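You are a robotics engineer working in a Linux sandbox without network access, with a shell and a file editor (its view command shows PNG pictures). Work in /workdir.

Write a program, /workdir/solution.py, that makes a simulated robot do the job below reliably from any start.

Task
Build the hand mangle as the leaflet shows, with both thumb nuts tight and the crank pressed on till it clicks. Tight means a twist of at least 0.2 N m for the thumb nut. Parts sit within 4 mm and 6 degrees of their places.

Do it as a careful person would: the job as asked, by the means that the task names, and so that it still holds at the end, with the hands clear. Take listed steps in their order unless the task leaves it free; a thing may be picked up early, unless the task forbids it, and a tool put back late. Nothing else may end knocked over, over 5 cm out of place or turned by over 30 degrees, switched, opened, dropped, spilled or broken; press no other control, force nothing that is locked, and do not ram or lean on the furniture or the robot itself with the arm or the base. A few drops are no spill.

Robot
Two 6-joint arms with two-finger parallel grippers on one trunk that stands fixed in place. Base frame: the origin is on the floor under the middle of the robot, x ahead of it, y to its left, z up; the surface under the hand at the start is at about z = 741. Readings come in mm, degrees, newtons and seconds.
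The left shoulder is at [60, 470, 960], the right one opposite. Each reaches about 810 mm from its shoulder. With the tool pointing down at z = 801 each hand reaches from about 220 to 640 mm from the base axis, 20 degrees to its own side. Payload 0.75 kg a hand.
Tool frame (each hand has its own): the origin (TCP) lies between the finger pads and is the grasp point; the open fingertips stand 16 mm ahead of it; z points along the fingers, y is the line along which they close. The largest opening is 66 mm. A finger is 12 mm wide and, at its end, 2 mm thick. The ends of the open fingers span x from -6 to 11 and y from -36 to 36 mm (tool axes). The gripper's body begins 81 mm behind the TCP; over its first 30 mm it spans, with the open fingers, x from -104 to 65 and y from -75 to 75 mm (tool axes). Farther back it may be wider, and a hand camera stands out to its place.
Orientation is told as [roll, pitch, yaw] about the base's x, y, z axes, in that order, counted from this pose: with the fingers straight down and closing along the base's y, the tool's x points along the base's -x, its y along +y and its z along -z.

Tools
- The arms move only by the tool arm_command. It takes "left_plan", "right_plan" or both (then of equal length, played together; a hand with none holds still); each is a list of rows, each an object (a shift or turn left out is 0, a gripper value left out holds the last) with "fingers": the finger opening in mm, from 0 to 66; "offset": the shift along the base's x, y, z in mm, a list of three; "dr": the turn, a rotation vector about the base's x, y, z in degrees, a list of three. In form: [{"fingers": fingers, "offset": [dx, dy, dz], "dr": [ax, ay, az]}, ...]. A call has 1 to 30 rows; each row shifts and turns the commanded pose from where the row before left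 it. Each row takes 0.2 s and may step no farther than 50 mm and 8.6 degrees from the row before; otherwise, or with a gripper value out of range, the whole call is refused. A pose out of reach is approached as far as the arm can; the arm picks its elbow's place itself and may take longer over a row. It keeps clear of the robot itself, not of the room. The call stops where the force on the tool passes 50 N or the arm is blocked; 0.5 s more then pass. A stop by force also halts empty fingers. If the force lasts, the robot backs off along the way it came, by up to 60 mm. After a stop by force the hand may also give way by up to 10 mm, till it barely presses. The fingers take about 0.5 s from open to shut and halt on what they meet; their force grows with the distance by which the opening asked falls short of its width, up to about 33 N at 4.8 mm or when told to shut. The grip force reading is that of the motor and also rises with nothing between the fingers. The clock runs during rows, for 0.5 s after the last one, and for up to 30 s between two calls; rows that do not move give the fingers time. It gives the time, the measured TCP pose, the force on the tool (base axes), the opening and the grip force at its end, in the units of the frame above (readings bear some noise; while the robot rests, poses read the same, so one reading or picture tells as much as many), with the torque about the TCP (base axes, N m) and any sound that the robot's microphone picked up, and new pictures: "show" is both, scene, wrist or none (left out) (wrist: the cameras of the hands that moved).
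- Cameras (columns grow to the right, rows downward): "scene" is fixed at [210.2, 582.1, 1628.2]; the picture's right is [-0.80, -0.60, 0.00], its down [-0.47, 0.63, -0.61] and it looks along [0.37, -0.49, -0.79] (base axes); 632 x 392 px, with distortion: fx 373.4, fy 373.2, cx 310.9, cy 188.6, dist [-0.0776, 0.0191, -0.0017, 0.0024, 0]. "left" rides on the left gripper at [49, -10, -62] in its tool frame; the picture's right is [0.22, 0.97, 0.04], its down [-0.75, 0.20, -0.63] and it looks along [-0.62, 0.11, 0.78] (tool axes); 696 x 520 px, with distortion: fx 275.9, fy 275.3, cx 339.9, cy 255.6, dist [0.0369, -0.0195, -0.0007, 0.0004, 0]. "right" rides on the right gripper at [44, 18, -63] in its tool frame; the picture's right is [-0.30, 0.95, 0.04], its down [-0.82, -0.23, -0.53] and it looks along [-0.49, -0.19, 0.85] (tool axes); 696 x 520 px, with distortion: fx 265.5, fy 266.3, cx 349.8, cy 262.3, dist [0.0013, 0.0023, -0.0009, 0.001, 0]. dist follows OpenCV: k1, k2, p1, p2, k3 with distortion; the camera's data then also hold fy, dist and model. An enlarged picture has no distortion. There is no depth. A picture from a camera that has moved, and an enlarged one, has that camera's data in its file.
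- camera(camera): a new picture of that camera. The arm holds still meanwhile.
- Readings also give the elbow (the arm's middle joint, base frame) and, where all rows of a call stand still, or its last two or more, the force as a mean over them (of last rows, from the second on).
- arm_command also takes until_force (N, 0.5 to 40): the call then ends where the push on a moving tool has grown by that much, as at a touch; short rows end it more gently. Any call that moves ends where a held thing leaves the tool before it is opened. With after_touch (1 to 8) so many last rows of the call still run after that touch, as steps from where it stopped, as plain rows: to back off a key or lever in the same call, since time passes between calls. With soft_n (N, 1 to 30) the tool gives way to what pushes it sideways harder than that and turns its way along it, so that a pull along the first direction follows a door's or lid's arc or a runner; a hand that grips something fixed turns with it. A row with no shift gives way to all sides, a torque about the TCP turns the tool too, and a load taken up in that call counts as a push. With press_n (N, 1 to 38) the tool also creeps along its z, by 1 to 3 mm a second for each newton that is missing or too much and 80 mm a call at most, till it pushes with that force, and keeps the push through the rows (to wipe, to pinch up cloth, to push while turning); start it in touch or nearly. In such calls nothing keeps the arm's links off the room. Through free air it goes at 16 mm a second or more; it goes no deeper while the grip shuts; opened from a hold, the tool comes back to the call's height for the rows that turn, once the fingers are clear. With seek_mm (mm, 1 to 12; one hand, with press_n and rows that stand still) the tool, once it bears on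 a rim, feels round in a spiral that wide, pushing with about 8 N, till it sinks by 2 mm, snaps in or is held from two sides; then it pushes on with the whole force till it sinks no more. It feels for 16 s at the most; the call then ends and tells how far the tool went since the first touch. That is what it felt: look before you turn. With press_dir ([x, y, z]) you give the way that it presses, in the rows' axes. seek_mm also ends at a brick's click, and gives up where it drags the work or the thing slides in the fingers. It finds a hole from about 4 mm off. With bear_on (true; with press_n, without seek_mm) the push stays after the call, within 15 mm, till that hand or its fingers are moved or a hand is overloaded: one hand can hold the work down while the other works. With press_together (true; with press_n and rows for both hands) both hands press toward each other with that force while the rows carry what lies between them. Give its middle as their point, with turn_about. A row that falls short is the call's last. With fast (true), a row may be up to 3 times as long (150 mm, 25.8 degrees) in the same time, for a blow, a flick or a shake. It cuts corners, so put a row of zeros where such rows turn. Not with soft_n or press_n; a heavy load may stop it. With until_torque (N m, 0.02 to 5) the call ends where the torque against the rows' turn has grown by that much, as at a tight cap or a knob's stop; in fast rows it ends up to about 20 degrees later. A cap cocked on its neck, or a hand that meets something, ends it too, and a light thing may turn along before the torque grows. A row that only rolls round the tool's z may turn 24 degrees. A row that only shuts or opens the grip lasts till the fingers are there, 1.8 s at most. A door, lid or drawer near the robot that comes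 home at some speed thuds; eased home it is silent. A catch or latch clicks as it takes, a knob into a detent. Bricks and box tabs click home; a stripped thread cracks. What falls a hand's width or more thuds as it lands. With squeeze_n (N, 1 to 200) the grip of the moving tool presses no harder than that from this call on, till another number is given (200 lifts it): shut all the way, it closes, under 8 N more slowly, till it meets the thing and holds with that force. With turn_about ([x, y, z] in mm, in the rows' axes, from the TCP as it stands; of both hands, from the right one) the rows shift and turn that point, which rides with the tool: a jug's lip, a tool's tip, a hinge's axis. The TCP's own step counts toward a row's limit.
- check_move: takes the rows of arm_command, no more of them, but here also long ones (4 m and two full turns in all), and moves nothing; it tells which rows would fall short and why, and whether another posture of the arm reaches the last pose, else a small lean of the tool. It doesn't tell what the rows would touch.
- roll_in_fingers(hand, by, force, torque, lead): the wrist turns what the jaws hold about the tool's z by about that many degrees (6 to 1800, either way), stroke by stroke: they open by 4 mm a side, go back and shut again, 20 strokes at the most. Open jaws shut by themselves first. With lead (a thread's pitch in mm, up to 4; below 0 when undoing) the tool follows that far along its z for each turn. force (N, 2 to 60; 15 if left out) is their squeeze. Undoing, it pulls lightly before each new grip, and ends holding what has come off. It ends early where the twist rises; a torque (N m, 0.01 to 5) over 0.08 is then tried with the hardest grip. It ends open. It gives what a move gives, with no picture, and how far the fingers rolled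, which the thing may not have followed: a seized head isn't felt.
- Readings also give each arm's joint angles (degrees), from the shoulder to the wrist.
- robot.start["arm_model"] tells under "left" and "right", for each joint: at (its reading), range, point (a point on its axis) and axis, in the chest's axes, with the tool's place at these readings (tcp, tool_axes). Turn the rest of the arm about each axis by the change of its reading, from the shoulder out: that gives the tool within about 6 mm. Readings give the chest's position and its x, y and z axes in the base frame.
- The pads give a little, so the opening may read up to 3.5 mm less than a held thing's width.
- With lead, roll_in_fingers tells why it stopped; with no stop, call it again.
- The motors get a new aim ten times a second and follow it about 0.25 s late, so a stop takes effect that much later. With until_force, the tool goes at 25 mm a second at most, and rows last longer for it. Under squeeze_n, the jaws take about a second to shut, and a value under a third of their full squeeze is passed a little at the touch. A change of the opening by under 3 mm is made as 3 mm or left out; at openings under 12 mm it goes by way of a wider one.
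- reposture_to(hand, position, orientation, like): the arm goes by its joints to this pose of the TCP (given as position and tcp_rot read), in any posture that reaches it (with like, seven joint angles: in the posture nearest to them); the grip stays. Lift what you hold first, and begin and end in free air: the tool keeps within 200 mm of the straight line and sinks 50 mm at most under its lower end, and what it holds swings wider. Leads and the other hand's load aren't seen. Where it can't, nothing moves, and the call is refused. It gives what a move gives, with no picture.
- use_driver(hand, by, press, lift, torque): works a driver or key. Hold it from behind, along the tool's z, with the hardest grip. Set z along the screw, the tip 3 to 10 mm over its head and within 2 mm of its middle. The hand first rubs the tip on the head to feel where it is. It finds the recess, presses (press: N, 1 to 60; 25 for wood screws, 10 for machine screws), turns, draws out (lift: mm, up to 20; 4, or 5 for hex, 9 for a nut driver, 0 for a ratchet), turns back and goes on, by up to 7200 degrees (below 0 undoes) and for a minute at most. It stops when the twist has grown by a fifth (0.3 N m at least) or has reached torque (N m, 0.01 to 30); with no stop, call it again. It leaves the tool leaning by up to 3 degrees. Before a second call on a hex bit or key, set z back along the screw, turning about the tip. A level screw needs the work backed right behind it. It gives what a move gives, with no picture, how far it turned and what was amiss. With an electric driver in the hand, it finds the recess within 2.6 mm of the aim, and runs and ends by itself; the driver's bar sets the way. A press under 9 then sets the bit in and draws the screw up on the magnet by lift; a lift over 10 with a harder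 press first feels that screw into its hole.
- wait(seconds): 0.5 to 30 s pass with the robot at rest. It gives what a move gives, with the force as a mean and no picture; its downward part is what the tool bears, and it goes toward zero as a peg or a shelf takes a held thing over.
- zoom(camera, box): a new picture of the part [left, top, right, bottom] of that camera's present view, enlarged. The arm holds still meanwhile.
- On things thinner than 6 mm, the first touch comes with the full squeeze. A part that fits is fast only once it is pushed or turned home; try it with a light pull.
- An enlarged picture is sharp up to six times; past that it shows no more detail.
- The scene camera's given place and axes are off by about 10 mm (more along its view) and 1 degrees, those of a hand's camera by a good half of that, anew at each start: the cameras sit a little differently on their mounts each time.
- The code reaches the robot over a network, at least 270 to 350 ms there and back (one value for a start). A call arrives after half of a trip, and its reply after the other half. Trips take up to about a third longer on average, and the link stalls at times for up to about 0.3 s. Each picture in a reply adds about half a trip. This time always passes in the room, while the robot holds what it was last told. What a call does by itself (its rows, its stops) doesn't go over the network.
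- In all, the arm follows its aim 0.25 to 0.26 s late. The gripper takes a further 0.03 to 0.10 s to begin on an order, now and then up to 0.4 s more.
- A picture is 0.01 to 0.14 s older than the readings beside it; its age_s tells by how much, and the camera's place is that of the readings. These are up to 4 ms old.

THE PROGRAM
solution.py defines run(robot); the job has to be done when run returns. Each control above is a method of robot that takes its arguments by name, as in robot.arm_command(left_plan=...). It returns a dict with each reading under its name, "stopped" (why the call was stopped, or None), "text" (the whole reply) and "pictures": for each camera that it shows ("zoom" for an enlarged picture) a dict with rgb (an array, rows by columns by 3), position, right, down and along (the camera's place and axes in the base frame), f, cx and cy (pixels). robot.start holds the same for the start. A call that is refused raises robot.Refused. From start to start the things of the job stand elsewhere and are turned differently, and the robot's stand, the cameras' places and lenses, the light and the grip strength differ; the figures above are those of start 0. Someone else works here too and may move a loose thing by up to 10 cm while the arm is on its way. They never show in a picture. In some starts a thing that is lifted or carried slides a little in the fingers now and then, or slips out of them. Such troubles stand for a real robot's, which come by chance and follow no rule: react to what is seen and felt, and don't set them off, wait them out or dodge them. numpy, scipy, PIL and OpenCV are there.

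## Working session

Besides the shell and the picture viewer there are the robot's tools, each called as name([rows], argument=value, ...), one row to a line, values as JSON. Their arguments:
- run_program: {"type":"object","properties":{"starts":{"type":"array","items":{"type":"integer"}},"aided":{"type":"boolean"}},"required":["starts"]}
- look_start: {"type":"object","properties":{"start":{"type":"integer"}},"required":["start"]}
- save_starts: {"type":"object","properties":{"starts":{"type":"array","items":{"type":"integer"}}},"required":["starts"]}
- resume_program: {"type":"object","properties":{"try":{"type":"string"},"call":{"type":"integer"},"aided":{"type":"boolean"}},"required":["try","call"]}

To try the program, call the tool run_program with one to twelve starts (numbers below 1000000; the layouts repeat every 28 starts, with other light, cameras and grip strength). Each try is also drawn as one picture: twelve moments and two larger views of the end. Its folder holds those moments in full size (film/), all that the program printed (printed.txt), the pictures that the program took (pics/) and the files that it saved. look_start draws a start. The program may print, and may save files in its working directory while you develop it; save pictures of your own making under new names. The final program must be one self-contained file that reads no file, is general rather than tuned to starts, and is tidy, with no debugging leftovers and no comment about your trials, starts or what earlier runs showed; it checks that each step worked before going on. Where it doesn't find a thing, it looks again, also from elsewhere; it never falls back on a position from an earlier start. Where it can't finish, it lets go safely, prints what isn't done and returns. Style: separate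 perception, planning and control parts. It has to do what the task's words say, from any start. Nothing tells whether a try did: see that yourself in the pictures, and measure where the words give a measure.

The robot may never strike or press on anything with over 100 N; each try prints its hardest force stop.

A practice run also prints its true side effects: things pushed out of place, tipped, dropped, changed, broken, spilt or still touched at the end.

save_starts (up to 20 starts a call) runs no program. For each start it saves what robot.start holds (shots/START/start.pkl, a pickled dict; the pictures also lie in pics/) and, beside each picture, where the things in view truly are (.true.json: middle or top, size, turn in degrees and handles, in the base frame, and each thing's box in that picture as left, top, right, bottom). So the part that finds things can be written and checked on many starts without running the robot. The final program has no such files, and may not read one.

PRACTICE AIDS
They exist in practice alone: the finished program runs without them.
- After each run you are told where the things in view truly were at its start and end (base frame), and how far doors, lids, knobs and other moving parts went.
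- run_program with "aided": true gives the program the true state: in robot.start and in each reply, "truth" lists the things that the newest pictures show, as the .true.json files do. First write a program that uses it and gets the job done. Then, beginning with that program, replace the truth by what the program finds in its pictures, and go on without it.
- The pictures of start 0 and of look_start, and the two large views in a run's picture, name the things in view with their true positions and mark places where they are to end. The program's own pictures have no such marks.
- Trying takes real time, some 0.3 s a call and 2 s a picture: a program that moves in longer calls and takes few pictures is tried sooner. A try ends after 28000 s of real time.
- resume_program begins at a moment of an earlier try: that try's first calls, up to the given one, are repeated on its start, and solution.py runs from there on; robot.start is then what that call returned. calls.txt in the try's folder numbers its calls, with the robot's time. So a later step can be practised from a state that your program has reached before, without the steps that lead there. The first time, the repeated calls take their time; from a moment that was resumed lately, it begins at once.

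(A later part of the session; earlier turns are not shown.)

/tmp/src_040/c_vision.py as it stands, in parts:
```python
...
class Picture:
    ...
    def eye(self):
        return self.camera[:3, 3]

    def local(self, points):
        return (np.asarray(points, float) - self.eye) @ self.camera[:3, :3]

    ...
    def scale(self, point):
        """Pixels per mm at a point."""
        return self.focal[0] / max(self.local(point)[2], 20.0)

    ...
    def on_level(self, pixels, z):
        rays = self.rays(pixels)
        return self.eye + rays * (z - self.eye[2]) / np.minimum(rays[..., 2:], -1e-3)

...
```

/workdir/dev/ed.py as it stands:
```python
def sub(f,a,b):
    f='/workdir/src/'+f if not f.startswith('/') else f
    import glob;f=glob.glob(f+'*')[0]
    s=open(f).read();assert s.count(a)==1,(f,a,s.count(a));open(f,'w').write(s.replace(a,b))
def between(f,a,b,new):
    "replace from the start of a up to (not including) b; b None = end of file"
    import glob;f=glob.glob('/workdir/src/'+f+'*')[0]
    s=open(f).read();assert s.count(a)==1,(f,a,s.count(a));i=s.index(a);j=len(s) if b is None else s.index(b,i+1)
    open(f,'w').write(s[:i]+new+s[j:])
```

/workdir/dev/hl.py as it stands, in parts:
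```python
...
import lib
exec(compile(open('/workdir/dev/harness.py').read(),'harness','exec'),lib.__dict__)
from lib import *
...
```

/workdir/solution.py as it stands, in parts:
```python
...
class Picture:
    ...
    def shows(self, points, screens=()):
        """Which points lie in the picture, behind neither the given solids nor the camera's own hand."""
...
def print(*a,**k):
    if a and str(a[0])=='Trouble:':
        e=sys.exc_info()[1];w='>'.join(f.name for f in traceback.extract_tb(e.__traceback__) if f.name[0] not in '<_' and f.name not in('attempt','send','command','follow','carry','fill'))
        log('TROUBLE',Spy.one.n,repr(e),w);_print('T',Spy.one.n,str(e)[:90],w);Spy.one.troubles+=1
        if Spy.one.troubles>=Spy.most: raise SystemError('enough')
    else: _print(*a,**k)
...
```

```bash
cd /workdir; grep -c "click on" runs/05[6-9]*/log.txt runs/06*/log.txt | grep -v ":0"; grep -h "PUT crank" runs/06[02]*/log.txt | grep seat | cut -c1-70 | sort | uniq -c | sort -rn | head -30; grep -n -A14 "^CRANK\|def _crank\|def crank" src/b2_parts.py | head -60; grep -n "entries" src/*.py
```

```text
runs/062_start114/log.txt:2
      1 PUT crank right pinch (47, 0, -57.5) skew [0. 0.] lean 14/74 from [ 62
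      1 PUT crank right pinch (47, 0, -57.5) skew [0. 0.] lean 0/80 from [ 311
      1 PUT crank right pinch (18, 0, -35) skew [0. 0.] lean 21/54 from [ 642.
      1 PUT crank right pinch (18, 0, -28) skew [0. 0.] lean 6/75 from [ 630.9
      1 PUT crank right pinch (18, 0, -28) skew [0. 0.] lean 6/59 from [ 471.3
      1 PUT crank right pinch (18, 0, -28) skew [0. 0.] lean 5/61 from [ 373.5
      1 PUT crank right pinch (18, 0, -28) skew [0. 0.] lean 5/40 from [ 489.9
      1 PUT crank right pinch (18, 0, -28) skew [0. 0.] lean 5/29 from [ 279.5
      1 PUT crank right pinch (18, 0, -28) skew [0. 0.] lean 42/43 from [ 393.
      1 PUT crank right pinch (18, 0, -28) skew [0. 0.] lean 4/57 from [ 605.2
      1 PUT crank right pinch (18, 0, -28) skew [0. 0.] lean 4/56 from [ 400.9
      1 PUT crank right pinch (18, 0, -28) skew [0. 0.] lean 4/0 from [ 442.3 
      1 PUT crank right pinch (18, 0, -28) skew [0. 0.] lean 3/37 from [ 457.9
      1 PUT crank right pinch (18, 0, -28) skew [0. 0.] lean 3/33 from [ 541.9
      1 PUT crank right pinch (18, 0, -28) skew [0. 0.] lean 21/35 from [ 199.
      1 PUT crank right pinch (18, 0, -28) skew [0. 0.] lean 2/67 from [ 328.7
      1 PUT crank right pinch (18, 0, -28) skew [0. 0.] lean 15/63 from [ 636.
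      1 PUT crank right pinch (18, 0, -28) skew [0. 0.] lean 14/50 from [ 473.
      1 PUT crank right pinch (18, 0, -28) skew [0. 0.] lean 14/36 from [ 655.
      1 PUT crank right pinch (18, 0, -28) skew [0. 0.] lean 12/51 from [ 694.
      1 PUT crank right pinch (18, 0, -28) skew [0. 0.] lean 12/50 from [ 702.
      1 PUT crank right pinch (18, 0, -28) skew [0. 0.] lean 11/73 from [ 617.
      1 PUT crank right pinch (18, 0, -28) skew [0. 0.] lean 10/61 from [ 650.
      1 PUT crank right pinch (18, 0, -28) skew [0. 0.] lean 0/59 from [ 307.1
104:def crank_shape():
105-    """The origin is in the mouth of the socket, x runs along the hub, and the arm hangs down."""
106-    shape = Shape().rod((0, 0, 0), (21.7, 0, 0), 12).box((14.7, -6.6, -65), (21.2, 6.6, -10), top=0)
107-    shape.rod((21.2, 0, -57.5), (50, 0, -57.5), 7, 9.7, ends=(1, 0))
108-    return shape.rod((50, 0, -57.5), (66.2, 0, -57.5), 9.7, 7.2, ends=(0, 1))
109-
110-
111-def left_board_shape():
112-    return Shape().box((-140, -165, 0), (140, 165, BOARD), sides=0, foot=0.5)
113-
114-
115-def right_board_shape():
116-    shape = Shape().box((-130, -165, 0), (130, 165, BOARD), 0.6, 0, 0.3).box((88, 118, BOARD), (102, 142, 20))
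117-    for x in (-100, -35):
118-        shape.box((x - 16, 114, BOARD), (x + 16, 146, 32))
--
277:CRANK = Kind('crank', crank_shape(), (-0.25, 0.05, 0), 0.04, ((-0.03, -1, -0.07), (-0.03, 1, -0.07), (-0.96, 0, -0.27), -X),
278-             pinches=[Pinch((18, 0, -28), X, 6.5, 5), Pinch((18, 0, -35), X, 6.5, 5, 1), Pinch((6, 0, 0), Z, 24, 4, 6),
279-                      *(Pinch((47, 0, -57.5), axis, 19, 5, 14) for axis in (Y, Z, unit(Y + Z), unit(Y - Z)))])
280-STOCK = [LEAFLET, *BOARDS, POST, POST, LONG_ROLLER, SHORT_ROLLER, BAR, PAN, SHELF, *2 * [RED, BEECH, BLACK, WASHER, NUT, SPRING], CRANK]
281-
282-
283-@dataclass(eq=False)
284-class Seat:
285-    """Where a part goes on the base, and the shift that would take it just clear of there.
286-
287-    guide is the kind of part that it meets first. entries are the poses, against its place, in which it can be let go,
288-    and spare is how far short of them will do.
289-    """
290-    kind: Kind
291-    place: np.ndarray
src/b2_parts.py:287:    guide is the kind of part that it meets first. entries are the poses, against its place, in which it can be let go,
src/b2_parts.py:294:    entries: tuple = (np.eye(4),)
src/f2_plan.py:244:            for entry in seat.entries]
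```

```bash
cd /workdir; for d in runs/062_*; do echo $d; grep -h TROUBLE $d/log.txt | cut -c1-170; done
```

```text
runs/062_start112
runs/062_start113
TROUBLE 256 Trouble('the beech bearing has moved in the fingers') put>lower>watch
runs/062_start114
TROUBLE 871 Trouble("the crank doesn't click on") put>press_on
TROUBLE 931 Trouble("the crank doesn't click on") put>press_on
runs/062_start115
runs/062_start116
runs/062_start117
TROUBLE 1031 Lost("the right camera doesn't show the crank in its place") hang>swing>reach_for>close_in>look
runs/062_start118
TROUBLE 231 Trouble('the fingers are held up on their way round the beech bearing') pick>reach_for>close_in
TROUBLE 484 Trouble('the black bearing has moved in the fingers') put>lower>watch
TROUBLE 936 Lost("the right camera doesn't show the base in its place") put>bring_over>watch>look
runs/062_start120
TROUBLE 120 Lost("the drip pan doesn't go into its place") put
TROUBLE 176 Trouble("the drip pan doesn't sit in its place") put>check_seat
TROUBLE 609 Trouble('the top bar has moved in the fingers') put>lower>watch
TROUBLE 610 Trouble('no hand gets a useful hold of the top bar') 
runs/062_start121
TROUBLE 387 Trouble('the red bearing has moved in the fingers') put>lower>watch
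runs/062_start122
TROUBLE 61 Lost("the left camera doesn't show the feed shelf in its place") make_room>lay_out>pick>look
TROUBLE 63 Lost('stopped in row 1 (left hand): the held thing left the tool; the commanded pose is now the measured one') free_hands>lay_aside>travel
runs/062_start124
TROUBLE 329 Lost("the left camera doesn't show the red bearing in its place") pick>reach_for>close_in>look
TROUBLE 394 Trouble('the red bearing has moved in the fingers') put>lower>watch
runs/062_start125
TROUBLE 89 Lost('stopped in row 3 (right hand): the force on the tool passed its limit at 50 N (the readings are from after the stop); the commanded pose is now the measu
TROUBLE 186 Lost('stopped in row 1 (left hand): the held thing left the tool; the commanded pose is now the measured one') put>bring_over>travel
TROUBLE 286 Trouble('the fingers are held up on their way round the square post') hand_over>reach_for>close_in
TROUBLE 565 Trouble('the red bearing has moved in the fingers') put>lower>rub>watch
TROUBLE 808 Lost('the washer has slipped out of the fingers') pick>glide>push
TROUBLE 862 Lost("the right camera doesn't show the washer in its place") pick>reach_for>close_in>look
TROUBLE 913 Lost("the right camera doesn't show the washer in its place") pick>reach_for>close_in>look
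TROUBLE 964 Lost("the right camera doesn't show the washer in its place") pick>reach_for>close_in>look
TROUBLE 1058 Lost("the right camera doesn't show the washer in its place") pick>reach_for>close_in>look
TROUBLE 1105 Lost("the right camera doesn't show the washer in its place") pick>reach_for>close_in>look
TROUBLE 1152 Lost("the right camera doesn't show the washer in its place") pick>reach_for>close_in>look
TROUBLE 1199 Lost("the right camera doesn't show the washer in its place") pick>reach_for>close_in>look
TROUBLE 1245 Lost("the right camera doesn't show the washer in its place") pick>reach_for>close_in>look
TROUBLE 1291 Lost("the right camera doesn't show the washer in its place") pick>reach_for>close_in>look
TROUBLE 1337 Lost("the right camera doesn't show the washer in its place") pick>reach_for>close_in>look
TROUBLE 1383 Lost("the right camera doesn't show the washer in its place") pick>reach_for>close_in>look
TROUBLE 1429 Lost("the right camera doesn't show the washer in its place") pick>reach_for>close_in>look
TROUBLE 1475 Lost("the right camera doesn't show the washer in its place") pick>reach_for>close_in>look
TROUBLE 1521 Lost("the right camera doesn't show the washer in its place") pick>reach_for>close_in>look
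TROUBLE 1567 Lost("the right camera doesn't show the washer in its place") pick>reach_for>close_in>look
```

```bash
cd /workdir; cat src/a_geom.py src/b1_robot.py | cut -c1-150
```

```text
import itertools
from collections import Counter
from contextlib import contextmanager
from copy import copy
from dataclasses import dataclass, replace
from functools import cached_property, lru_cache

import cv2
import numpy as np
from scipy.linalg import block_diag
from scipy.spatial import ConvexHull
from scipy.spatial.transform import Rotation


class Trouble(Exception):
    """A step didn't work as planned."""


class Lost(Trouble):
    """Something isn't where it was seen."""


# =============================================================================
# Geometry (mm and radians; a pose is a 4 x 4 matrix)
# =============================================================================

DEG = np.pi / 180
X, Y, Z = np.eye(3)
norm = np.linalg.norm


def unit(v):
    v = np.asarray(v, float)
    return v / np.maximum(norm(v, axis=-1, keepdims=True), 1e-12)


def wrap(angle, period=2 * np.pi):
    return (angle + period / 2) % period - period / 2


def pose(position=(0, 0, 0), rotation=None):
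    T = np.eye(4)
    T[:3, 3] = position
    if rotation is not None:
        T[:3, :3] = rotation
    return T


def shift(x=0.0, y=0.0, z=0.0):
    return pose((x, y, z))


def rotation_matrix(vector):
    return cv2.Rodrigues(np.asarray(vector, float))[0]


def rotation_vector(matrix):
    return Rotation.from_matrix(matrix[:3, :3]).as_rotvec()


def turn(axis, angle, about=(0, 0, 0)):
    R = rotation_matrix(np.asarray(axis) * angle)
    return pose(about - R @ about, R)


def inverse(T):
    return pose(-T[:3, :3].T @ T[:3, 3], T[:3, :3].T)


def apply(T, points):
    return np.asarray(points, float) @ T[:3, :3].T + T[:3, 3]


def upright(x, y, z, yaw=0.0):
    return shift(x, y, z) @ turn(Z, yaw)


def yaw_of(T):
    return np.arctan2(T[1, 0] - T[0, 1], T[0, 0] + T[1, 1])


def angle_between(a, b):
    return np.arccos(np.clip(unit(a) @ unit(b), -1, 1))


def moved(T, twist, pivot):
    """T after a shift twist[:3] and a turn twist[3:] about the pivot."""
    R = rotation_matrix(twist[3:])
    return pose(pivot - R @ pivot + twist[:3], R) @ T


def twist_between(A, B, pivot):
    """The twist about the pivot that moves pose A to pose B."""
    D = B @ inverse(A)
    return np.r_[apply(D, pivot) - pivot, rotation_vector(D)]


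def blend(A, B, share):
    return moved(A, share * twist_between(A, B, A[:3, 3]), A[:3, 3])


def across(axis):
    """Two unit vectors at right angles to the axis and to each other."""
    u = unit(np.cross(axis, X if abs(axis[0]) < 0.7 else Y))
    return u, np.cross(axis, u)


def corners(low, high):
    return np.array(list(itertools.product(*zip(low, high))), float)


class Solid:
    """A convex body, kept as its vertices and its bounding planes."""

    def __init__(self, vertices, planes=None):
        self.vertices = np.asarray(vertices, float)
        if planes is None:
            planes = np.unique(ConvexHull(self.vertices).equations.round(5), axis=0)
        self.planes = planes

    def placed(self, T):
        normals = self.planes[:, :3] @ T[:3, :3].T
        return Solid(apply(T, self.vertices), np.c_[normals, self.planes[:, 3] - normals @ T[:3, 3]])

    @cached_property
    def ball(self):
        """The centre and radius of a ball round it."""
        centre = self.vertices.mean(0)
        return centre, norm(self.vertices - centre, axis=1).max()

    @cached_property
    def box(self):
        return self.vertices.min(0), self.vertices.max(0)

    def distance(self, points):
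        """A lower bound of each point's distance; below zero inside."""
        return (points @ self.planes[:, :3].T + self.planes[:, 3]).max(-1)

    def hides(self, points, eye, margin):
        """Which points lie behind the body, grown by the margin, as seen from the eye."""
        start = points @ self.planes[:, :3].T + self.planes[:, 3] - margin
        slope = (eye - points) @ self.planes[:, :3].T
        crossing = -start / np.where(np.abs(slope) < 1e-9, 1e-9, slope)
        enter = np.where(slope < 0, crossing, 0).max(1)
        leave = np.where(slope >= 0, crossing, 1).min(1)
        return np.maximum(enter, 0) < np.minimum(leave, 1)


class Shape:
    """A thing's convex bodies, and the edges that a picture of it shows."""

    SPACING = 0.8

    def __init__(self):
        self.solids, self.lines, self.rounds = [], [], []

    def path(self, points, weight=1.0, closed=False):
        points = np.asarray(points, float)
        if closed:
            points = np.r_[points, points[:1]]
            self.lines.append((a, b, weight))
        return self

    def rectangle(self, centre, half_x, half_y, weight=1.0):
        steps = [(-half_x, -half_y, 0), (half_x, -half_y, 0), (half_x, half_y, 0), (-half_x, half_y, 0)]
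        return self.path(np.add(centre, steps), weight, closed=True)

    def circle(self, centre, axis, radius, weight=1.0):
        u, v = across(axis)
        angles = np.arange(32)[:, None] * np.pi / 16
        return self.path(centre + radius * (np.cos(angles) * u + np.sin(angles) * v), weight, closed=True)

    def body(self, vertices):
        self.solids.append(Solid(vertices))
        return self

    def block(self, low, high):
        return self.body(corners(low, high))

    def box(self, low, high, top=1.0, sides=1.0, foot=1.0):
        middle, half = np.add(low, high) / 2, np.subtract(high, low) / 2
        self.rectangle(middle + half * Z, half[0], half[1], top)
        self.rectangle(middle - half * Z, half[0], half[1], foot)
        for x, y in itertools.product(*zip(low[:2], high[:2])):
            self.path([(x, y, low[2]), (x, y, high[2])], sides)
        return self.block(low, high)

    def rod(self, a, b, radius, end_radius=None, sides=1.0, ends=(1.0, 1.0), solid=True):
        a, b = np.asarray(a, float), np.asarray(b, float)
        radii = (radius, radius if end_radius is None else end_radius)
        axis = unit(b - a)
        self.rounds.append((a, b, *radii, sides))
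        for centre, r, weight in zip((a, b), radii, ends):
            self.circle(centre, axis, r, weight)
        if solid:
            u, v = across(axis)
            angles = np.arange(12)[:, None] * np.pi / 6
            rim = np.cos(angles) * u + np.sin(angles) * v
            self.body(np.r_[a + radii[0] * rim, b + radii[1] * rim])
        return self

    @classmethod
    def _sample(cls, lines):
        rows = [np.zeros((0, 7))]
        for a, b, weight in lines:
            if weight > 0:
                n = max(1, round(norm(b - a) / cls.SPACING))
                share = (np.arange(n)[:, None] + 0.5) / n
                rows.append(np.c_[a + share * (b - a), np.tile(np.r_[unit(b - a), weight], (n, 1))])
        return np.concatenate(rows)

    @cached_property
    def _fixed_samples(self):
        return self._sample(self.lines)

    @cached_property
    def vertices(self):
        return np.concatenate([solid.vertices for solid in self.solids])

    @cached_property
    def middle(self):
        return (self.vertices.min(0) + self.vertices.max(0)) / 2

    @cached_property
    def radius(self):
        return norm(self.vertices - self.middle, axis=1).max()

    @cached_property
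    def core(self):
        """Points spread through the first two bodies."""
        rng = np.random.default_rng(0)
        return np.concatenate([rng.dirichlet(np.full(len(s.vertices), 2.5 / len(s.vertices)), count) @ s.vertices
                               for s, count in zip(self.solids, (30, 15))])

    @cached_property
    def skin(self):
        """Points along its edges and outlines."""
        points = np.concatenate([self.edges(1e4 * axis)[:, :3] for axis in (X, Y, Z)])
        return points[np.unique(np.rint(points / 9), axis=0, return_index=True)[1]]

    @cached_property
    def surface(self):
        """The skin, and points all over its faces."""
        points = [self.skin]
        for solid in self.solids:
            grid = np.array(list(itertools.product(*(np.linspace(low, high, int((high - low) / 12) + 2) for low, high in zip(*solid.box)))))
            points.append(grid[np.abs(solid.distance(grid)) < 0.5])
        points = np.concatenate(points)
        return points[np.unique(np.rint(points / 9), axis=0, return_index=True)[1]]

    def edges(self, eye):
        """Rows of point, direction and weight, with the outlines of round bodies as seen from the eye."""
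        outlines = []
        for a, b, radius_a, radius_b, weight in self.rounds:
            axis = unit(b - a)
            toward = eye - a - (eye - a) @ axis * axis
            cosine = (radius_a + (radius_b - radius_a) * ((eye - a) @ axis) / norm(b - a)) / max(norm(toward), 1e-6)
            if abs(cosine) < 0.95:
                for side in (-1, 1):
                    out = cosine * unit(toward) + side * np.sqrt(1 - cosine ** 2) * np.cross(axis, unit(toward))
                    outlines.append((a + radius_a * out, b + radius_b * out, weight))
        return np.r_[self._fixed_samples, self._sample(outlines)]

    def placed(self, T):
        return [solid.placed(T) for solid in self.solids]
# =============================================================================
# Model of the robot
# =============================================================================

DOWNWARD = np.diag([-1.0, 1.0, -1.0])
WIDEST = 66.0
FINGERTIP = 16.0
PAD_MIDDLE = 3.0
STAND = [Solid(corners((-200, -700, 765), (189, 700, 838)))] + [Solid(corners((0, y - 65, 835), (125, y + 65, 1020))) for y in (-470, 470)]


def spins(axis, angles):
    """Rotation matrices about the axis numbered 0, 1 or 2, for an array of angles."""
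    i, j = (axis + 1) % 3, (axis + 2) % 3
    R = np.zeros(np.shape(angles) + (3, 3))
    R[..., axis, axis] = 1
    R[..., i, i] = R[..., j, j] = np.cos(angles)
    R[..., j, i] = np.sin(angles)
    R[..., i, j] = -R[..., j, i]
    return R


class Linkage:
    """An arm's kinematics, with the elbow up and the wrist bent one way; all methods take arrays of postures."""

    UPPER_ARM = np.array([59.5, 0.0, 300.0])
    FOREARM = 300.0
    HAND = 199.75
    LOW = np.array([-130, -95, 21, -165, 9, -168]) * DEG
    HIGH = np.array([130, 68, 160, 165, 121, 168]) * DEG
    SPARE = np.array([5, 4, 11, 8, 7, 7]) * DEG
    STRENGTH = 11.0

    def __init__(self, shoulder):
        self.shoulder = np.asarray(shoulder, float)

    def chain(self, q):
        """The joints' axes, a point on each axis, and the tool's pose."""
        waist = spins(2, q[..., 0])
        elbow = self.shoulder + waist @ spins(1, q[..., 1]) @ self.UPPER_ARM
        forearm = waist @ spins(1, q[..., 1] + q[..., 2]) @ spins(2, q[..., 3])
        wrist = elbow + self.FOREARM * forearm[..., 2]
        tool = np.zeros(q.shape[:-1] + (4, 4))
        tool[..., :3, :3] = forearm @ spins(1, q[..., 4]) @ spins(2, q[..., 5])
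        tool[..., :3, 3] = wrist + self.HAND * tool[..., :3, 2]
        tool[..., 3, 3] = 1
        shoulder = np.broadcast_to(self.shoulder, elbow.shape)
        axes = [waist[..., 2], waist[..., 1], waist[..., 1], forearm[..., 2], forearm[..., 1], tool[..., :3, 2]]
        return np.stack(axes, -2), np.stack([shoulder, shoulder, elbow, wrist, wrist, wrist], -2), tool

    def tool(self, q):
        return self.chain(q)[2]

    def jacobian(self, q, pivot):
        axes, points, _ = self.chain(q)
        return np.c_[np.cross(axes, pivot - points), axes].T

    def joints(self, tool):
        """The posture for a tool pose; out of reach the elbow comes out straight, which is beyond its limit."""
        wrist = tool[..., :3, 3] - self.HAND * tool[..., :3, 2] - self.shoulder
        upper, crook = norm(self.UPPER_ARM), np.arctan2(self.UPPER_ARM[0], self.UPPER_ARM[2])
        cosine = ((wrist ** 2).sum(-1) - upper ** 2 - self.FOREARM ** 2) / (2 * upper * self.FOREARM)
        bend = np.arccos(np.clip(cosine, -1, 1))
        waist = np.arctan2(wrist[..., 1], wrist[..., 0])
        lean = (np.arctan2(norm(wrist[..., :2], axis=-1), wrist[..., 2])
                - np.arctan2(self.FOREARM * np.sin(bend), upper + self.FOREARM * np.cos(bend)))
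        R = spins(1, -lean - bend) @ spins(2, -waist) @ tool[..., :3, :3]
        return np.stack([waist, lean - crook, bend + crook, np.arctan2(R[..., 1, 2], R[..., 0, 2]),
                         np.arccos(np.clip(R[..., 2, 2], -1, 1)), np.arctan2(R[..., 2, 1], -R[..., 2, 0])], -1)

    def weights(self, q):
        """The torque on each joint, in N m, from the arm's own weight and from a kilogram at the tool."""
        axes, points, tool = self.chain(q)
        shoulder, elbow, wrist = (points[..., number, :] for number in (1, 2, 3))
        masses = [(0.8, (shoulder + elbow) / 2, 2), (0.7, 0.4 * elbow + 0.6 * wrist, 3),
                  (0.7, tool[..., :3, :] @ (-10, 0, -115, 1), 6), (1.0, tool[..., :3, 3], 6)]
        *own, load = [-9.81e-3 * mass * np.cross(axes, centre[..., None, :] - points)[..., 2] * (np.arange(6) < bearers)
                      for mass, centre, bearers in masses]
        return sum(own), load

    def burden(self, q, mass):
        """Above 1 the shoulder can hold and lower a load, but not lift it."""
        own, load = self.weights(q)
        return (own + mass * load)[..., 1] / self.STRENGTH

    @classmethod
    def slack(cls, q):
        """Above 0 a posture can be taken; above 1 it leaves room for corrections."""
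        return (np.minimum(q - cls.LOW, cls.HIGH - q) / cls.SPARE).min(-1)


class Gripper:
    """The hand's bulk in its tool frame: balls for clearance, solids for what it hides from a camera."""

    def __init__(self, camera):
        self.lens = camera[:3, 3]
        eye = self.lens - 9 * camera[:3, 2]
        body = [(*eye, 17), (eye[0] + 2, 0.7 * eye[1], -88, 14), (35, 0.3 * eye[1], -95, 15)]
        body += [(x, y, -93, 15) for y in np.arange(-63, 64, 18) for x in np.array([-1, 1]) * (19 - abs(y) / 4.2)]
        body += [(0, y, -90, 15) for y in (-18, 0, 18)]
        body += [(x, y, -118, 22) for x in (-40, -65, -90) for y in (-8, 8)] + [(-98, y, -102, 12) for y in (-14, 14)]
        body += [(0, 0, z, 34) for z in range(-125, -216, -30)]
        self.body = np.array(body, float)
        finger = []
        for depth in (1.2, 4.5, 8.5, 13, 19, 26, 35, 46, 59, 73, 87):
            low, high, inner, outer = self._section(depth)
            radius = (outer - inner) / 2
            count = int(np.ceil((high - low - 2 * radius) / max(1.3 * radius, 3.5))) + 1
            finger += [(x, inner + radius, FINGERTIP - depth, radius)
                       for x in np.linspace(low + 0.8 * radius, high - 0.8 * radius, count)]
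        self.finger = np.array(finger)

    @staticmethod
    def _section(depth):
        """A finger's extent in x, and its inner and outer face, at some depth behind its tip."""
        depth = min(depth, 70)
        return -2.5 - 0.31 * depth, 9 + 0.33 * depth, 0.05 * depth, 2.2 + 0.36 * depth

    def balls(self, opening):
        """Rows of centre and radius; the fingers' come first."""
        finger = self.finger + (0, opening / 2, 0, 0)
        return np.r_[finger, finger * (1, -1, 1, 1), self.body]

    def fingers(self, opening, margin):
        solids = []
        for side in (-1, 1):
            points = []
            for depth in (-margin, 70, 97):
                low, high, inner, outer = self._section(depth)
                points += [(x, side * (y + opening / 2), FINGERTIP - depth)
                           for x in (low - margin, high + margin) for y in (inner - margin / 2, outer + margin)]
            solids.append(Solid(points))
        return solids

    @staticmethod
    def outline(opening):
        """The edges of the fingers that the hand's camera sees against the room."""
        edge = np.array([(12.7, 12.4, -24), (7.7, 2.3, 0), (7.7, 0, 0), (-2, 0, 0), (-18.1, 4.4, -45)]) + (0, opening / 2, FINGERTIP)
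        return Shape().path(edge).path(edge * (1, -1, 1))

    def solids(self, opening):
        boxes = [((-30, -77, -106), (30, 77, -80)), ((-110, -25, -138), (0, 25, -98)),
                 ((-35, -35, -230), (35, 35, -100)), (self.lens - (12, 18, 36), self.lens + (24, 18, 8))]
        return self.fingers(opening, 2.0) + [Solid(corners(*box)) for box in boxes]


def leaning(x, y, z, bearing, tilt, roll=0):
    """A tool pose with the fingers tilted from straight down toward a bearing (degrees)."""
    return shift(x, y, z) @ turn(Z, bearing * DEG) @ turn(Y, -tilt * DEG) @ pose(rotation=DOWNWARD) @ turn(Z, roll * DEG)
```

```bash
cd /workdir; cat src/g2_arm.py src/f3_route.py; ls src; grep -n "^# [A-Z]" src/*.py
```

```text
class Arm:
    """Moves one hand, and keeps the scene told of it."""

    ROWS = 30

    def __init__(self, robot, scene, hand, pair):
        self.robot, self.scene, self.hand, self.pair = robot, scene, hand, pair
        self.reading = hand.joints.reading
        self.servo = Servo(hand.linkage, self.reading)
        self.home = leaning(280, np.sign(hand.linkage.shoulder[1]) * 500, 1100, 0, 0)
        self.reply = self.shot = None
        self.clicked = self.shut = False

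    @property
    def other(self):
        return next(arm for arm in self.pair if arm is not self)

    def take_in(self, reply):
        hand = self.hand
        self.reply, self.reading = reply, hand.linkage.joints(tool_reading(reply, hand.name))
        hand.opening = reply[hand.name + '_gripper_width']
        hand.follow(self.reading)
        if reply['stopped']:
            self.servo.restart(self.reading)

    def command(self, plans, **until):
        """Plays plans; returns True if they were ended early, which is a trouble but at a click or a given condition."""
        try:
            reply = self.robot.arm_command(**plans, **until)
        except self.robot.Refused as refusal:
            for arm in self.pair:
                arm.servo.restart(arm.reading)
            raise Trouble(f'a move is refused: {refusal}') from refusal
        for arm in self.pair:
            arm.take_in(reply)
        click = any(sound in str(reply.get('heard')) for sound in ('snap', 'click'))
        self.clicked |= click
        if reply['stopped'] and not click and (not until or 'limit' in reply['stopped']):
            raise Lost(reply['stopped'])
        if self.hand.emptied:
            raise Lost(f'the {self.hand.held.kind.name} has slipped out of the fingers')
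        return bool(reply['stopped'])

    def send(self, rows, **until):
        return any(self.command({self.hand.name + '_plan': rows[first:first + self.ROWS]}, **until) for first in range(0, len(rows), self.ROWS))

    @property
    def aim(self):
        """The pose in which the tool would rest in free air."""
        return self.hand.tool_at(self.servo.aim)

    def line(self, tools, pace):
        """Postures that lead straight from pose to pose, by about pace mm each, as far as the arm reaches."""
        path = [self.aim]
        for tool in tools:
            start = path[-1]
            twist = twist_between(start, tool, start[:3, 3])
            count = int(max(norm(twist[:3]), 150 * norm(twist[3:])) / pace) + 1
            path += [blend(start, tool, (step + 1) / count) for step in range(count)]
        postures = self.hand.posture(np.array(path))
        slack = Linkage.slack(postures)
        for first in np.flatnonzero(slack < min(slack[0] - 0.1, -0.1))[:1]:
            postures[first:] = postures[first - 1]
        return postures[1:]

    def about_tool(self, moves):
        """The postures for poses given against the aim; a mere roll leaves all joints but the last at rest."""
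        linkage, offsets = self.hand.linkage, self.hand.joints.offsets
        return linkage.joints(linkage.tool(self.servo.aim + offsets) @ moves) - offsets

    def follow(self, postures):
        """Goes through these postures; with a load too heavy for the shoulder to lift, the hand tilts a little instead."""
        linkage, q, postures = self.hand.linkage, self.servo.aim, np.array(postures)
        if linkage.burden(q, self.servo.mass) > 0.95:
            axes, _, tool = linkage.chain(q)
            tilt = np.linalg.solve(linkage.jacobian(q, tool[:3, 3]), np.r_[0, 0, 0, axes[1]])
            lowest = np.maximum.accumulate(np.maximum(postures[:, 1], q[1]))
            postures += np.outer(lowest - postures[:, 1], tilt / tilt[1])
        self.send(self.servo.rows(postures))

    def push(self, *tools, pace=7):
        """Aims at these poses in turn, though the hand may be in touch with something."""
        self.follow(self.line(tools, pace))

    def glide(self, *tools, pace=15):
        """Goes straight through free air."""
        self.push(*tools, pace=pace)
        self.servo.learn(self.reading)

    def run_up(self, tool, onward):
        """Comes to a pose with each joint already moving as it will onward, so that its play is taken up."""
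        *postures, last = self.line([shift(*-4 * onward) @ tool], 8)
        end = self.hand.posture(tool)
        back = last - 0.35 * DEG * np.sign(end - last)
        self.follow([*postures, back, *np.linspace(back, end, 4)])
        self.servo.learn(self.reading)

    def travel(self, tool, short_by=0):
        """Goes to a pose by a free route, or till it is within some distance of it and can still lift its load."""
        route = plan_route(self.scene, self.hand, self.servo.aim, self.hand.posture(tool))
        if short_by:
            far = norm((self.hand.tool_at(route) - tool)[:, :3, 3], axis=1) >= short_by
            route = route[:len(np.trim_zeros(far & (self.hand.linkage.burden(route, self.servo.mass) < 0.9), 'b'))]
        if len(route):
            self.send(self.servo.rows(route))
            self.servo.learn(self.reading)

    def park(self):
        if norm((self.hand.tool.pose - self.home)[:3, 3]) > 30:
            self.travel(self.home)

    def relax(self):
        """Stops pressing on whatever the hand touches."""
        self.send(self.servo.rows([self.reading]))

    def press(self, tool, point, way, force):
        """Presses one way with a point of the tool, harder and harder, up to a force or a click.

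        Each soft joint is aimed as far beyond the tool's pose as its share of the load asks, so that the tool doesn't twist.
        """
        q = self.hand.posture(tool)
        give = Servo.GIVE * (way @ self.hand.linkage.jacobian(q, point)[:3]) / 1000
        for load in np.arange(4, force, 3):
            if self.clicked or -way @ self.reply[self.hand.name + '_ft_force'] > force:
                break
            self.follow(np.linspace(self.servo.aim, q + load * give, 5)[1:])

    def fingers(self, opening):
        self.shut = not opening
        if abs(opening - self.hand.opening) > 2:
            self.send([{'fingers': opening}])

    def snap(self):
        name = self.hand.name
        self.shot = Shot(self.hand, self.robot.camera(camera=name)['pictures'][name])
        self.reading = self.shot.reading
        self.hand.follow(self.reading)
        return self.shot

    def look(self, *wanted):
        """Takes a picture into the scene, and makes sure that these things are where they should be."""
        for thing in self.scene.observe(self.snap(), *wanted):
            raise Lost(f"the {self.hand.name} camera doesn't show the {thing.kind.name} in its place")
# =============================================================================
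# Planning: routes through free air
# =============================================================================

def stride(linkage, postures):
    """The length of each step between postures, in mm, with turns counted at the rate that the arm allows."""
    tools = linkage.tool(np.asarray(postures))
    cosine = ((tools[1:, :3, :3] * tools[:-1, :3, :3]).sum((1, 2)) - 1) / 2
    return np.maximum(norm(np.diff(tools[:, :3, 3], axis=0), axis=1), np.arccos(np.clip(cosine, -1, 1)) * 50 / (8.6 * DEG))


def joint_line(a, b, hump=0.0):
    """Postures from a to b, with the shoulder raised by the hump half way."""
    shares = np.linspace(0, 1, int((np.abs(b - a) @ (600, 500, 400, 250, 250, 200) + 600 * hump) / 35) + 2)[:, None]
    return a + shares * (b - a) - hump * np.sin(np.pi * shares) * np.eye(6)[1]


def plan_route(scene, hand, start, end):
    """Postures that lead from one to another well clear of things, one for each row of a command."""
    unseen = [] if scene.things else [Solid(corners((200, -800, 0), (1000, 800, scene.level + 220)))]
    room, balls = Room(scene, hand.held, extra=scene.other(hand).solids + unseen), hand.bulk()
    heavy = bool(hand.held) and hand.held.kind in ROLLERS

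    def gaps(postures):
        return np.minimum(*room.clearance(hand, hand.tool_at(postures), balls))

    least = min(5.0, gaps(np.array([start, end])).min() - 1.5)
    stiffest = min(0.2, Linkage.slack(np.array([start, end])).min() - 0.05)

    def cost(postures):
        if Linkage.slack(postures).min() < stiffest:
            return np.inf
        risk = 1 + 40 * shortfall(gaps(postures), Room.FAR, least)
        overload = np.interp(hand.linkage.burden(postures[:-1], hand.held.kind.mass), (0.92, 0.94, 0.96), (0, 0.02, 0.5)) if heavy else 0
        hoisting = np.sum(overload * np.maximum(-np.diff(postures[:, 1]), 0))
        return (stride(hand.linkage, postures) + 1e-6) @ np.maximum(risk[1:], risk[:-1]) + 1e5 * hoisting

    def exits(q):
        tool = hand.tool_at(q)
        inward = unit((hand.linkage.shoulder - tool[:3, 3]) * (1, 1, 0))
        ways = [q[None]] + [joint_line(q, q - angle * DEG * np.eye(6)[1]) for angle in (10, 20, 35)]
        slants = [unit(steepness * Z - X) for steepness in (0, 1, 4) if heavy]
        for way, length in itertools.product((Z, -tool[:3, 2], unit(Z + inward), inward, *slants), (20, 50, 120, 200)[not heavy:]):
            ways.append(hand.posture(np.array([shift(*way * step) @ tool for step in np.linspace(0, length, length // 20 + 1)])))
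        for flex, tuck in itertools.product((-12, 0), (25, 45)) if heavy else ():
            tucked = q + np.array([0, 0, flex, 0, tuck, 0]) * DEG
            ways += [np.r_[joint_line(q, tucked), joint_line(tucked, tucked + np.array([0, -20, bend, 0, 0, 0]) * DEG)] for bend in (10, 30)]
        return [(price, way) for price, way in zip(map(cost, ways), ways) if np.isfinite(price)]

    options = []
    for (out_cost, out), (in_cost, into), hump in itertools.product(exits(start), exits(end), np.array([0, 12, 25, 40]) * DEG):
        between = joint_line(out[-1], into[-1], hump)
        options.append((out_cost + in_cost + stride(hand.linkage, between).sum(), out_cost + in_cost, out, between, into))
    best, route = np.inf, None
    for bound, ends, out, between, into in sorted(options, key=lambda option: option[0]):
        if bound > best - 100:
            break
        total = ends + cost(between)
        if total < best:
            best, route = total, np.r_[out, between, into[::-1]]
    if route is None:
        raise Trouble(f'the {hand.name} arm finds no free route')
    pace = np.clip(2 * gaps(route), 16, 45)
    times = stride(hand.linkage, route) / np.minimum(pace[1:], pace[:-1])
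    ticks = np.r_[0, np.cumsum(np.maximum(times, np.abs(np.diff(route[:, 2])) / (0.14 * (route[1:, 2] - 10 * DEG))))]
    rows = np.linspace(0, ticks[-1], int(ticks[-1]) + 2)[1:]
    return np.transpose([np.interp(rows, ticks, angles) for angles in route.T])


def plan_vantage(scene, shot, tool, points):
    """A pose near this one from which the camera sees the points past the held part, as this picture shows that."""
    hand = shot.hand
    steps = np.array([(far * np.cos(angle), far * np.sin(angle), up)
                      for far, angle, up in itertools.product((25, 45, 70), np.arange(12) * np.pi / 6, (0, 30))])
    tools = np.array([shift(*step) @ tool for step in steps])
    then = hand.tool_at(shot.reading)
    held = hand.held.kind.shape.placed(then @ hand.held.local)
    seen = [shot.shows(apply(then @ inverse(T), points), held).mean() for T in tools]
    gaps = np.minimum(*Room(scene, hand.held).clearance(hand, tools, hand.bulk()))
    costs = norm(steps, axis=1) / 300 - seen + shortfall(gaps, 15, 7) + shortfall(Linkage.slack(hand.posture(tools)), 1.5, 0.8)
    return tools[costs.argmin()] if np.isfinite(costs.min()) else tool


def plan_views(scene, hand, thing, distance, count):
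    """Poses from which a hand's camera sees a thing from some distance, from sides as different as can be."""
    if not count:
        return []
    tools = np.array([leaning(0, 0, 0, *angles) for angles in itertools.product(range(0, 360, 30), (10, 35, 60), range(0, 360, 45))])
    rays = (tools @ hand.camera.local)[:, :3, :3] @ unit((0, -0.3, 1))
    eyes = thing.middle - distance * rays
    tools[:, :3, 3] = eyes - (tools @ hand.camera.local)[:, :3, 3]
    good = (Linkage.slack(hand.posture(tools)) > 0.6) & (lean_of(rays) < 55 * DEG)
    if good.any():
        good[good] = np.minimum(*Room(scene, hand.held).clearance(hand, tools[good], hand.bulk())) > 20
    screens, points = scene.bodies(thing), apply(thing.pose, thing.kind.shape.core)
    merits = np.array([1 - np.any([solid.hides(points, eye, -1) for solid in screens], 0).mean() for eye in eyes[good]])
    views, taken = [], [unit(thing.middle - hand.camera.pose[:3, 3])]
    for _ in range(min(count, good.sum())):
        best = (merits - (rays[good] @ np.transpose(taken)).max(1)).argmax()
        views.append(tools[good][best])
        taken.append(rays[good][best])
    return views
a_geom.py
b1_robot.py
b2_parts.py
c_vision.py
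d_estimate.py
e2_hand.py
e3_scene.py
e_detect.py
f1_plan.py
f2_plan.py
f3_route.py
g1_servo.py
g2_arm.py
h1_skills.py
h2_fasten.py
i_job.py
src/a_geom.py:24:# Geometry (mm and radians; a pose is a 4 x 4 matrix)
src/b1_robot.py:2:# Model of the robot
src/b2_parts.py:2:# Model of the mangle
src/b2_parts.py:4:# The base's frame has x to the right and y to the back, as seen from the feed
src/c_vision.py:2:# Perception: fitting shapes to the edges in pictures
src/d_estimate.py:2:# Perception: one joint estimate of the arms, the cameras and the things
src/e2_hand.py:2:# Perception: the scene as the robot knows it
src/e_detect.py:2:# Perception: finding things on the table
src/f1_plan.py:2:# Planning: clearance and grips
src/f2_plan.py:2:# Planning: carrying parts, by way of the table where one grip won't do
src/f3_route.py:2:# Planning: routes through free air
src/g1_servo.py:2:# Control: moving the arms
src/h1_skills.py:2:# Control: taking and putting parts
src/h2_fasten.py:2:# Control: fastening
src/i_job.py:2:# The job
```

```bash
cd /workdir; cp -r src src_bak_1130; mv src/e_detect.py src/e1_detect.py; python - <<'E'
p='/workdir/src/a_geom.py'
s=open(p).read()
doc='''"""Builds the hand mangle as its leaflet shows.

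Perception fits models of the parts to the edges in the hand cameras' pictures, and keeps one estimate of the arms and the things.
Planning chooses the grips, any stops on the table or in the other hand, and free routes.
Control moves the soft arms by sight and touch, and checks each step.
The job goes through the leaflet; after a trouble it frees the hands, looks again and tries anew.
"""

'''
if not s.startswith('"""'): open(p,'w').write(doc+s)
E
cat > dev/clean.py <<'E'
"builds the final solution.py and lists names that are defined but never used"
import glob,ast,re,collections
src='\n\n'.join(open(f).read() for f in sorted(glob.glob('/workdir/src/*.py')))
tree=ast.parse(src);open('/workdir/solution.py','w').write(src)
used=collections.Counter()
defs=[]
for n in ast.walk(tree):
    if isinstance(n,ast.Name):
        if isinstance(n.ctx,ast.Load): used[n.id]+=1
        else: defs.append((n.id,n.lineno))
    elif isinstance(n,ast.Attribute):
        if isinstance(n.ctx,ast.Load): used[n.attr]+=1
        else: defs.append((n.attr,n.lineno))
    elif isinstance(n,(ast.FunctionDef,ast.ClassDef)): defs.append((n.name,n.lineno))
    elif isinstance(n,ast.alias): defs.append(((n.asname or n.name),n.lineno))
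print('unused',sorted({d for d in defs if not used[d[0]] and not d[0].startswith('__') and d[0] not in('_','run')}))
for f in ast.walk(tree):
    if isinstance(f,ast.FunctionDef):
        loads={n.id for n in ast.walk(f) if isinstance(n,ast.Name) and isinstance(n.ctx,ast.Load)}
        st={n.id for n in ast.walk(f) if isinstance(n,ast.Name) and isinstance(n.ctx,ast.Store)}|{a.arg for a in f.args.args+f.args.kwonlyargs}
        u=st-loads-{'_','self','cls'}
        if u: print('unused local',f.name,u)
import builtins
ns={};exec(compile(src,'s','exec'),ns)
for f in ast.walk(tree):
    if isinstance(f,ast.FunctionDef): pass
alln={d[0] for d in defs}|{a.arg for n in ast.walk(tree) if isinstance(n,ast.arguments) for a in n.args+n.kwonlyargs+[x for x in (n.vararg,n.kwarg) if x]}|set(dir(builtins))|{n.name for n in ast.walk(tree) if isinstance(n,ast.ExceptHandler)}
print('undefined',{n.id for n in ast.walk(tree) if isinstance(n,ast.Name) and n.id not in alln})
print('lines',src.count('\n'),'longest',max(map(len,src.splitlines())),'prints',len(re.findall(r'\bprint\(',src)),'open',re.findall(r'\bopen\(|pickle|import os|truth',src))
E
python dev/clean.py; grep -n "#" solution.py | grep -v "# ====" | cut -c1-150; grep -n -i "trial\|start [0-9]\|debug\|earlier run\|TODO" solution.py
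```

```text
unused [('on_level', 786), ('scale', 778)]
undefined set()
lines 3422 longest 150 prints 3 open []
32:# Geometry (mm and radians; a pose is a 4 x 4 matrix)
278:# Model of the robot
429:# Model of the mangle
430:#
431:# The base's frame has x to the right and y to the back, as seen from the feed
432:# side, and its origin in the middle of its underside.
744:# Perception: fitting shapes to the edges in pictures
1006:# Perception: one joint estimate of the arms, the cameras and the things
1126:# Perception: finding things on the table
1247:# Perception: the scene as the robot knows it
1805:# Planning: clearance and grips
1977:# Planning: carrying parts, by way of the table where one grip won't do
2347:# Planning: routes through free air
2451:# Control: moving the arms
2687:# Control: taking and putting parts
3113:# Control: fastening
3183:# The job
```

```bash
cd /workdir; sed -n 742,830p solution.py; grep -n "on_level\|\.scale\b" solution.py dev/*.py | head
```

```text
# =============================================================================
# Perception: fitting shapes to the edges in pictures
# =============================================================================

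class Picture:
    """A picture without distortion, and the pose of the camera that took it."""

    DARK = 24

    def __init__(self, data, camera, screens=()):
        self.focal = np.array([data['f'], data.get('fy', data['f'])], float)
        self.centre = np.array([data['cx'], data['cy']], float)
        self.rgb = np.ascontiguousarray(data['rgb'])
        self.size = np.array(self.rgb.shape[1::-1])
        self.lens = np.c_[np.diag(np.r_[self.focal, 0])[:, :2], np.r_[self.centre, 1]]
        self.border = 3
        if np.any(data.get('dist', 0)):
            distortion = np.array(data['dist'], float)
            maps = cv2.initUndistortRectifyMap(self.lens, distortion, None, self.lens, tuple(self.size), cv2.CV_32FC1)
            self.rgb = cv2.remap(self.rgb, *maps, cv2.INTER_CUBIC, borderMode=cv2.BORDER_REPLICATE)
            self.border = 10
        self.camera = camera
        self.screens = list(screens)

    @property
    def eye(self):
        return self.camera[:3, 3]

    def local(self, points):
        return (np.asarray(points, float) - self.eye) @ self.camera[:3, :3]

    def pixels(self, points):
        local = self.local(points)
        return local[..., :2] / np.maximum(local[..., 2:], 1.0) * self.focal + self.centre

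    def scale(self, point):
        """Pixels per mm at a point."""
        return self.focal[0] / max(self.local(point)[2], 20.0)

    def rays(self, pixels):
        plane = (np.asarray(pixels, float) - self.centre) / self.focal
        return np.concatenate([plane, np.ones_like(plane[..., :1])], -1) @ self.camera[:3, :3].T

    def on_level(self, pixels, z):
        rays = self.rays(pixels)
        return self.eye + rays * (z - self.eye[2]) / np.minimum(rays[..., 2:], -1e-3)

    def shows(self, points, screens=()):
        """Which points lie in the picture, behind neither the given solids nor the camera's own hand."""
        points = np.asarray(points, float)
        pixels = self.pixels(points)
        seen = (self.local(points)[:, 2] > 10) & np.all((pixels > self.border) & (pixels < self.size - self.border), 1)
        for solid in screens:
            seen[seen] = ~solid.hides(points[seen], self.eye, -0.25)
        local = self.local(points)
        for solid in self.screens:
            seen[seen] = ~solid.hides(local[seen], np.zeros(3), 0.0)
        return seen

    def sample(self, image, pixels):
        pixels = np.asarray(pixels, np.float32)
        flat = pixels.reshape(-1, 2)
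        padded = np.pad(flat, ((0, -len(flat) % 512 or 512), (0, 0))).reshape(-1, 512, 2)
        values = cv2.remap(image, padded, None, cv2.INTER_LINEAR, borderMode=cv2.BORDER_REPLICATE)
        return values.reshape(-1, *image.shape[2:])[:len(flat)].reshape(*pixels.shape[:-1], *image.shape[2:])

    def smooth(self, low=(0, 0), high=(None, None)):
        return cv2.GaussianBlur(self.rgb[low[1]:high[1], low[0]:high[0]].astype(np.float32), (0, 0), 0.7)

    def _gradient(self, *box):
        smooth = cv2.GaussianBlur(np.log(self.smooth(*box) + self.DARK), (0, 0), 0.7)
        gx, gy = (cv2.Sobel(smooth, cv2.CV_32F, *order, scale=1 / 8) for order in ((1, 0), (0, 1)))
        xx, xy, yy = (cv2.GaussianBlur(cv2.transform(a * b, np.ones((1, 3))), (0, 0), 0.8)
                      for a, b in ((gx, gx), (gx, gy), (gy, gy)))
        return np.sqrt(np.hypot(xx - yy, 2 * xy)), 0.5 * np.arctan2(2 * xy, xx - yy)

    @cached_property
    def faint(self):
        """The gradient at which an edge counts half."""
        return max(0.025, 4.0 * float(np.percentile(self._gradient()[0][::3, ::3], 35)))

    def edges(self, *box):
        """For each pixel, how clear an edge it is (0 to 1), and the direction of that edge's normal."""
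        strength, direction = self._gradient(*box)
        around = cv2.GaussianBlur(strength, (0, 0), 4.0)
        return strength ** 2 / (strength ** 2 + self.faint ** 2 + (0.8 * around) ** 2), direction

    def mask(self, solids=()):
solution.py:786:    def on_level(self, pixels, z):
dev/det3.py:10:        use.sort(key=lambda p:-p.scale(c)*norm(unit(p.eye-c)[:2])**.5)
dev/fx1.py:13:        use.sort(key=lambda p:-p.scale(c)*norm(unit(p.eye-c)[:2])**(1 if n=='R' else 0))
dev/fx2.py:14:    c=apply(T,(95,130,15));obs.append([sorted([p for p in ps if p.shows([c])[0]],key=lambda p:-p.scale(c))[:7],T,()])
dev/st2.py:8:        print(s.hand.name[0],s.eye.round(),' '.join('%s(%.0f,%.0f)'%(t.kind.name[:3],*((s.pixels(apply(f.placed(s.camera).pose,t.kind.shape.middle))-s.pixels(t.middle))/s.scale(t.middle))) for t,f in s.fits.items()))
dev/sv.py:31:    u=p.pixels(centre);r=half*p.scale(centre);s=size/2/r
dev/zm.py:14:    return crop(shot,[(t.kind.shape,t.pose)]*over,shot.pixels(P),mm*shot.scale(P),size,S.bodies(t))
```

```bash
cd /workdir/dev; python - <<'E'
from ed import *
sub('c_','''    def scale(self, point):
        """Pixels per mm at a point."""
        return self.focal[0] / max(self.local(point)[2], 20.0)

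''','')
sub('c_','''    def on_level(self, pixels, z):
        rays = self.rays(pixels)
        return self.eye + rays * (z - self.eye[2]) / np.minimum(rays[..., 2:], -1e-3)

''','')
open('harness.py','a').write('''Picture.scale=lambda self,point:self.focal[0]/max(self.local(point)[2],20.0)
''')
E
cd ..; python dev/clean.py
```

```text
unused []
undefined set()
lines 3414 longest 150 prints 3 open []
```

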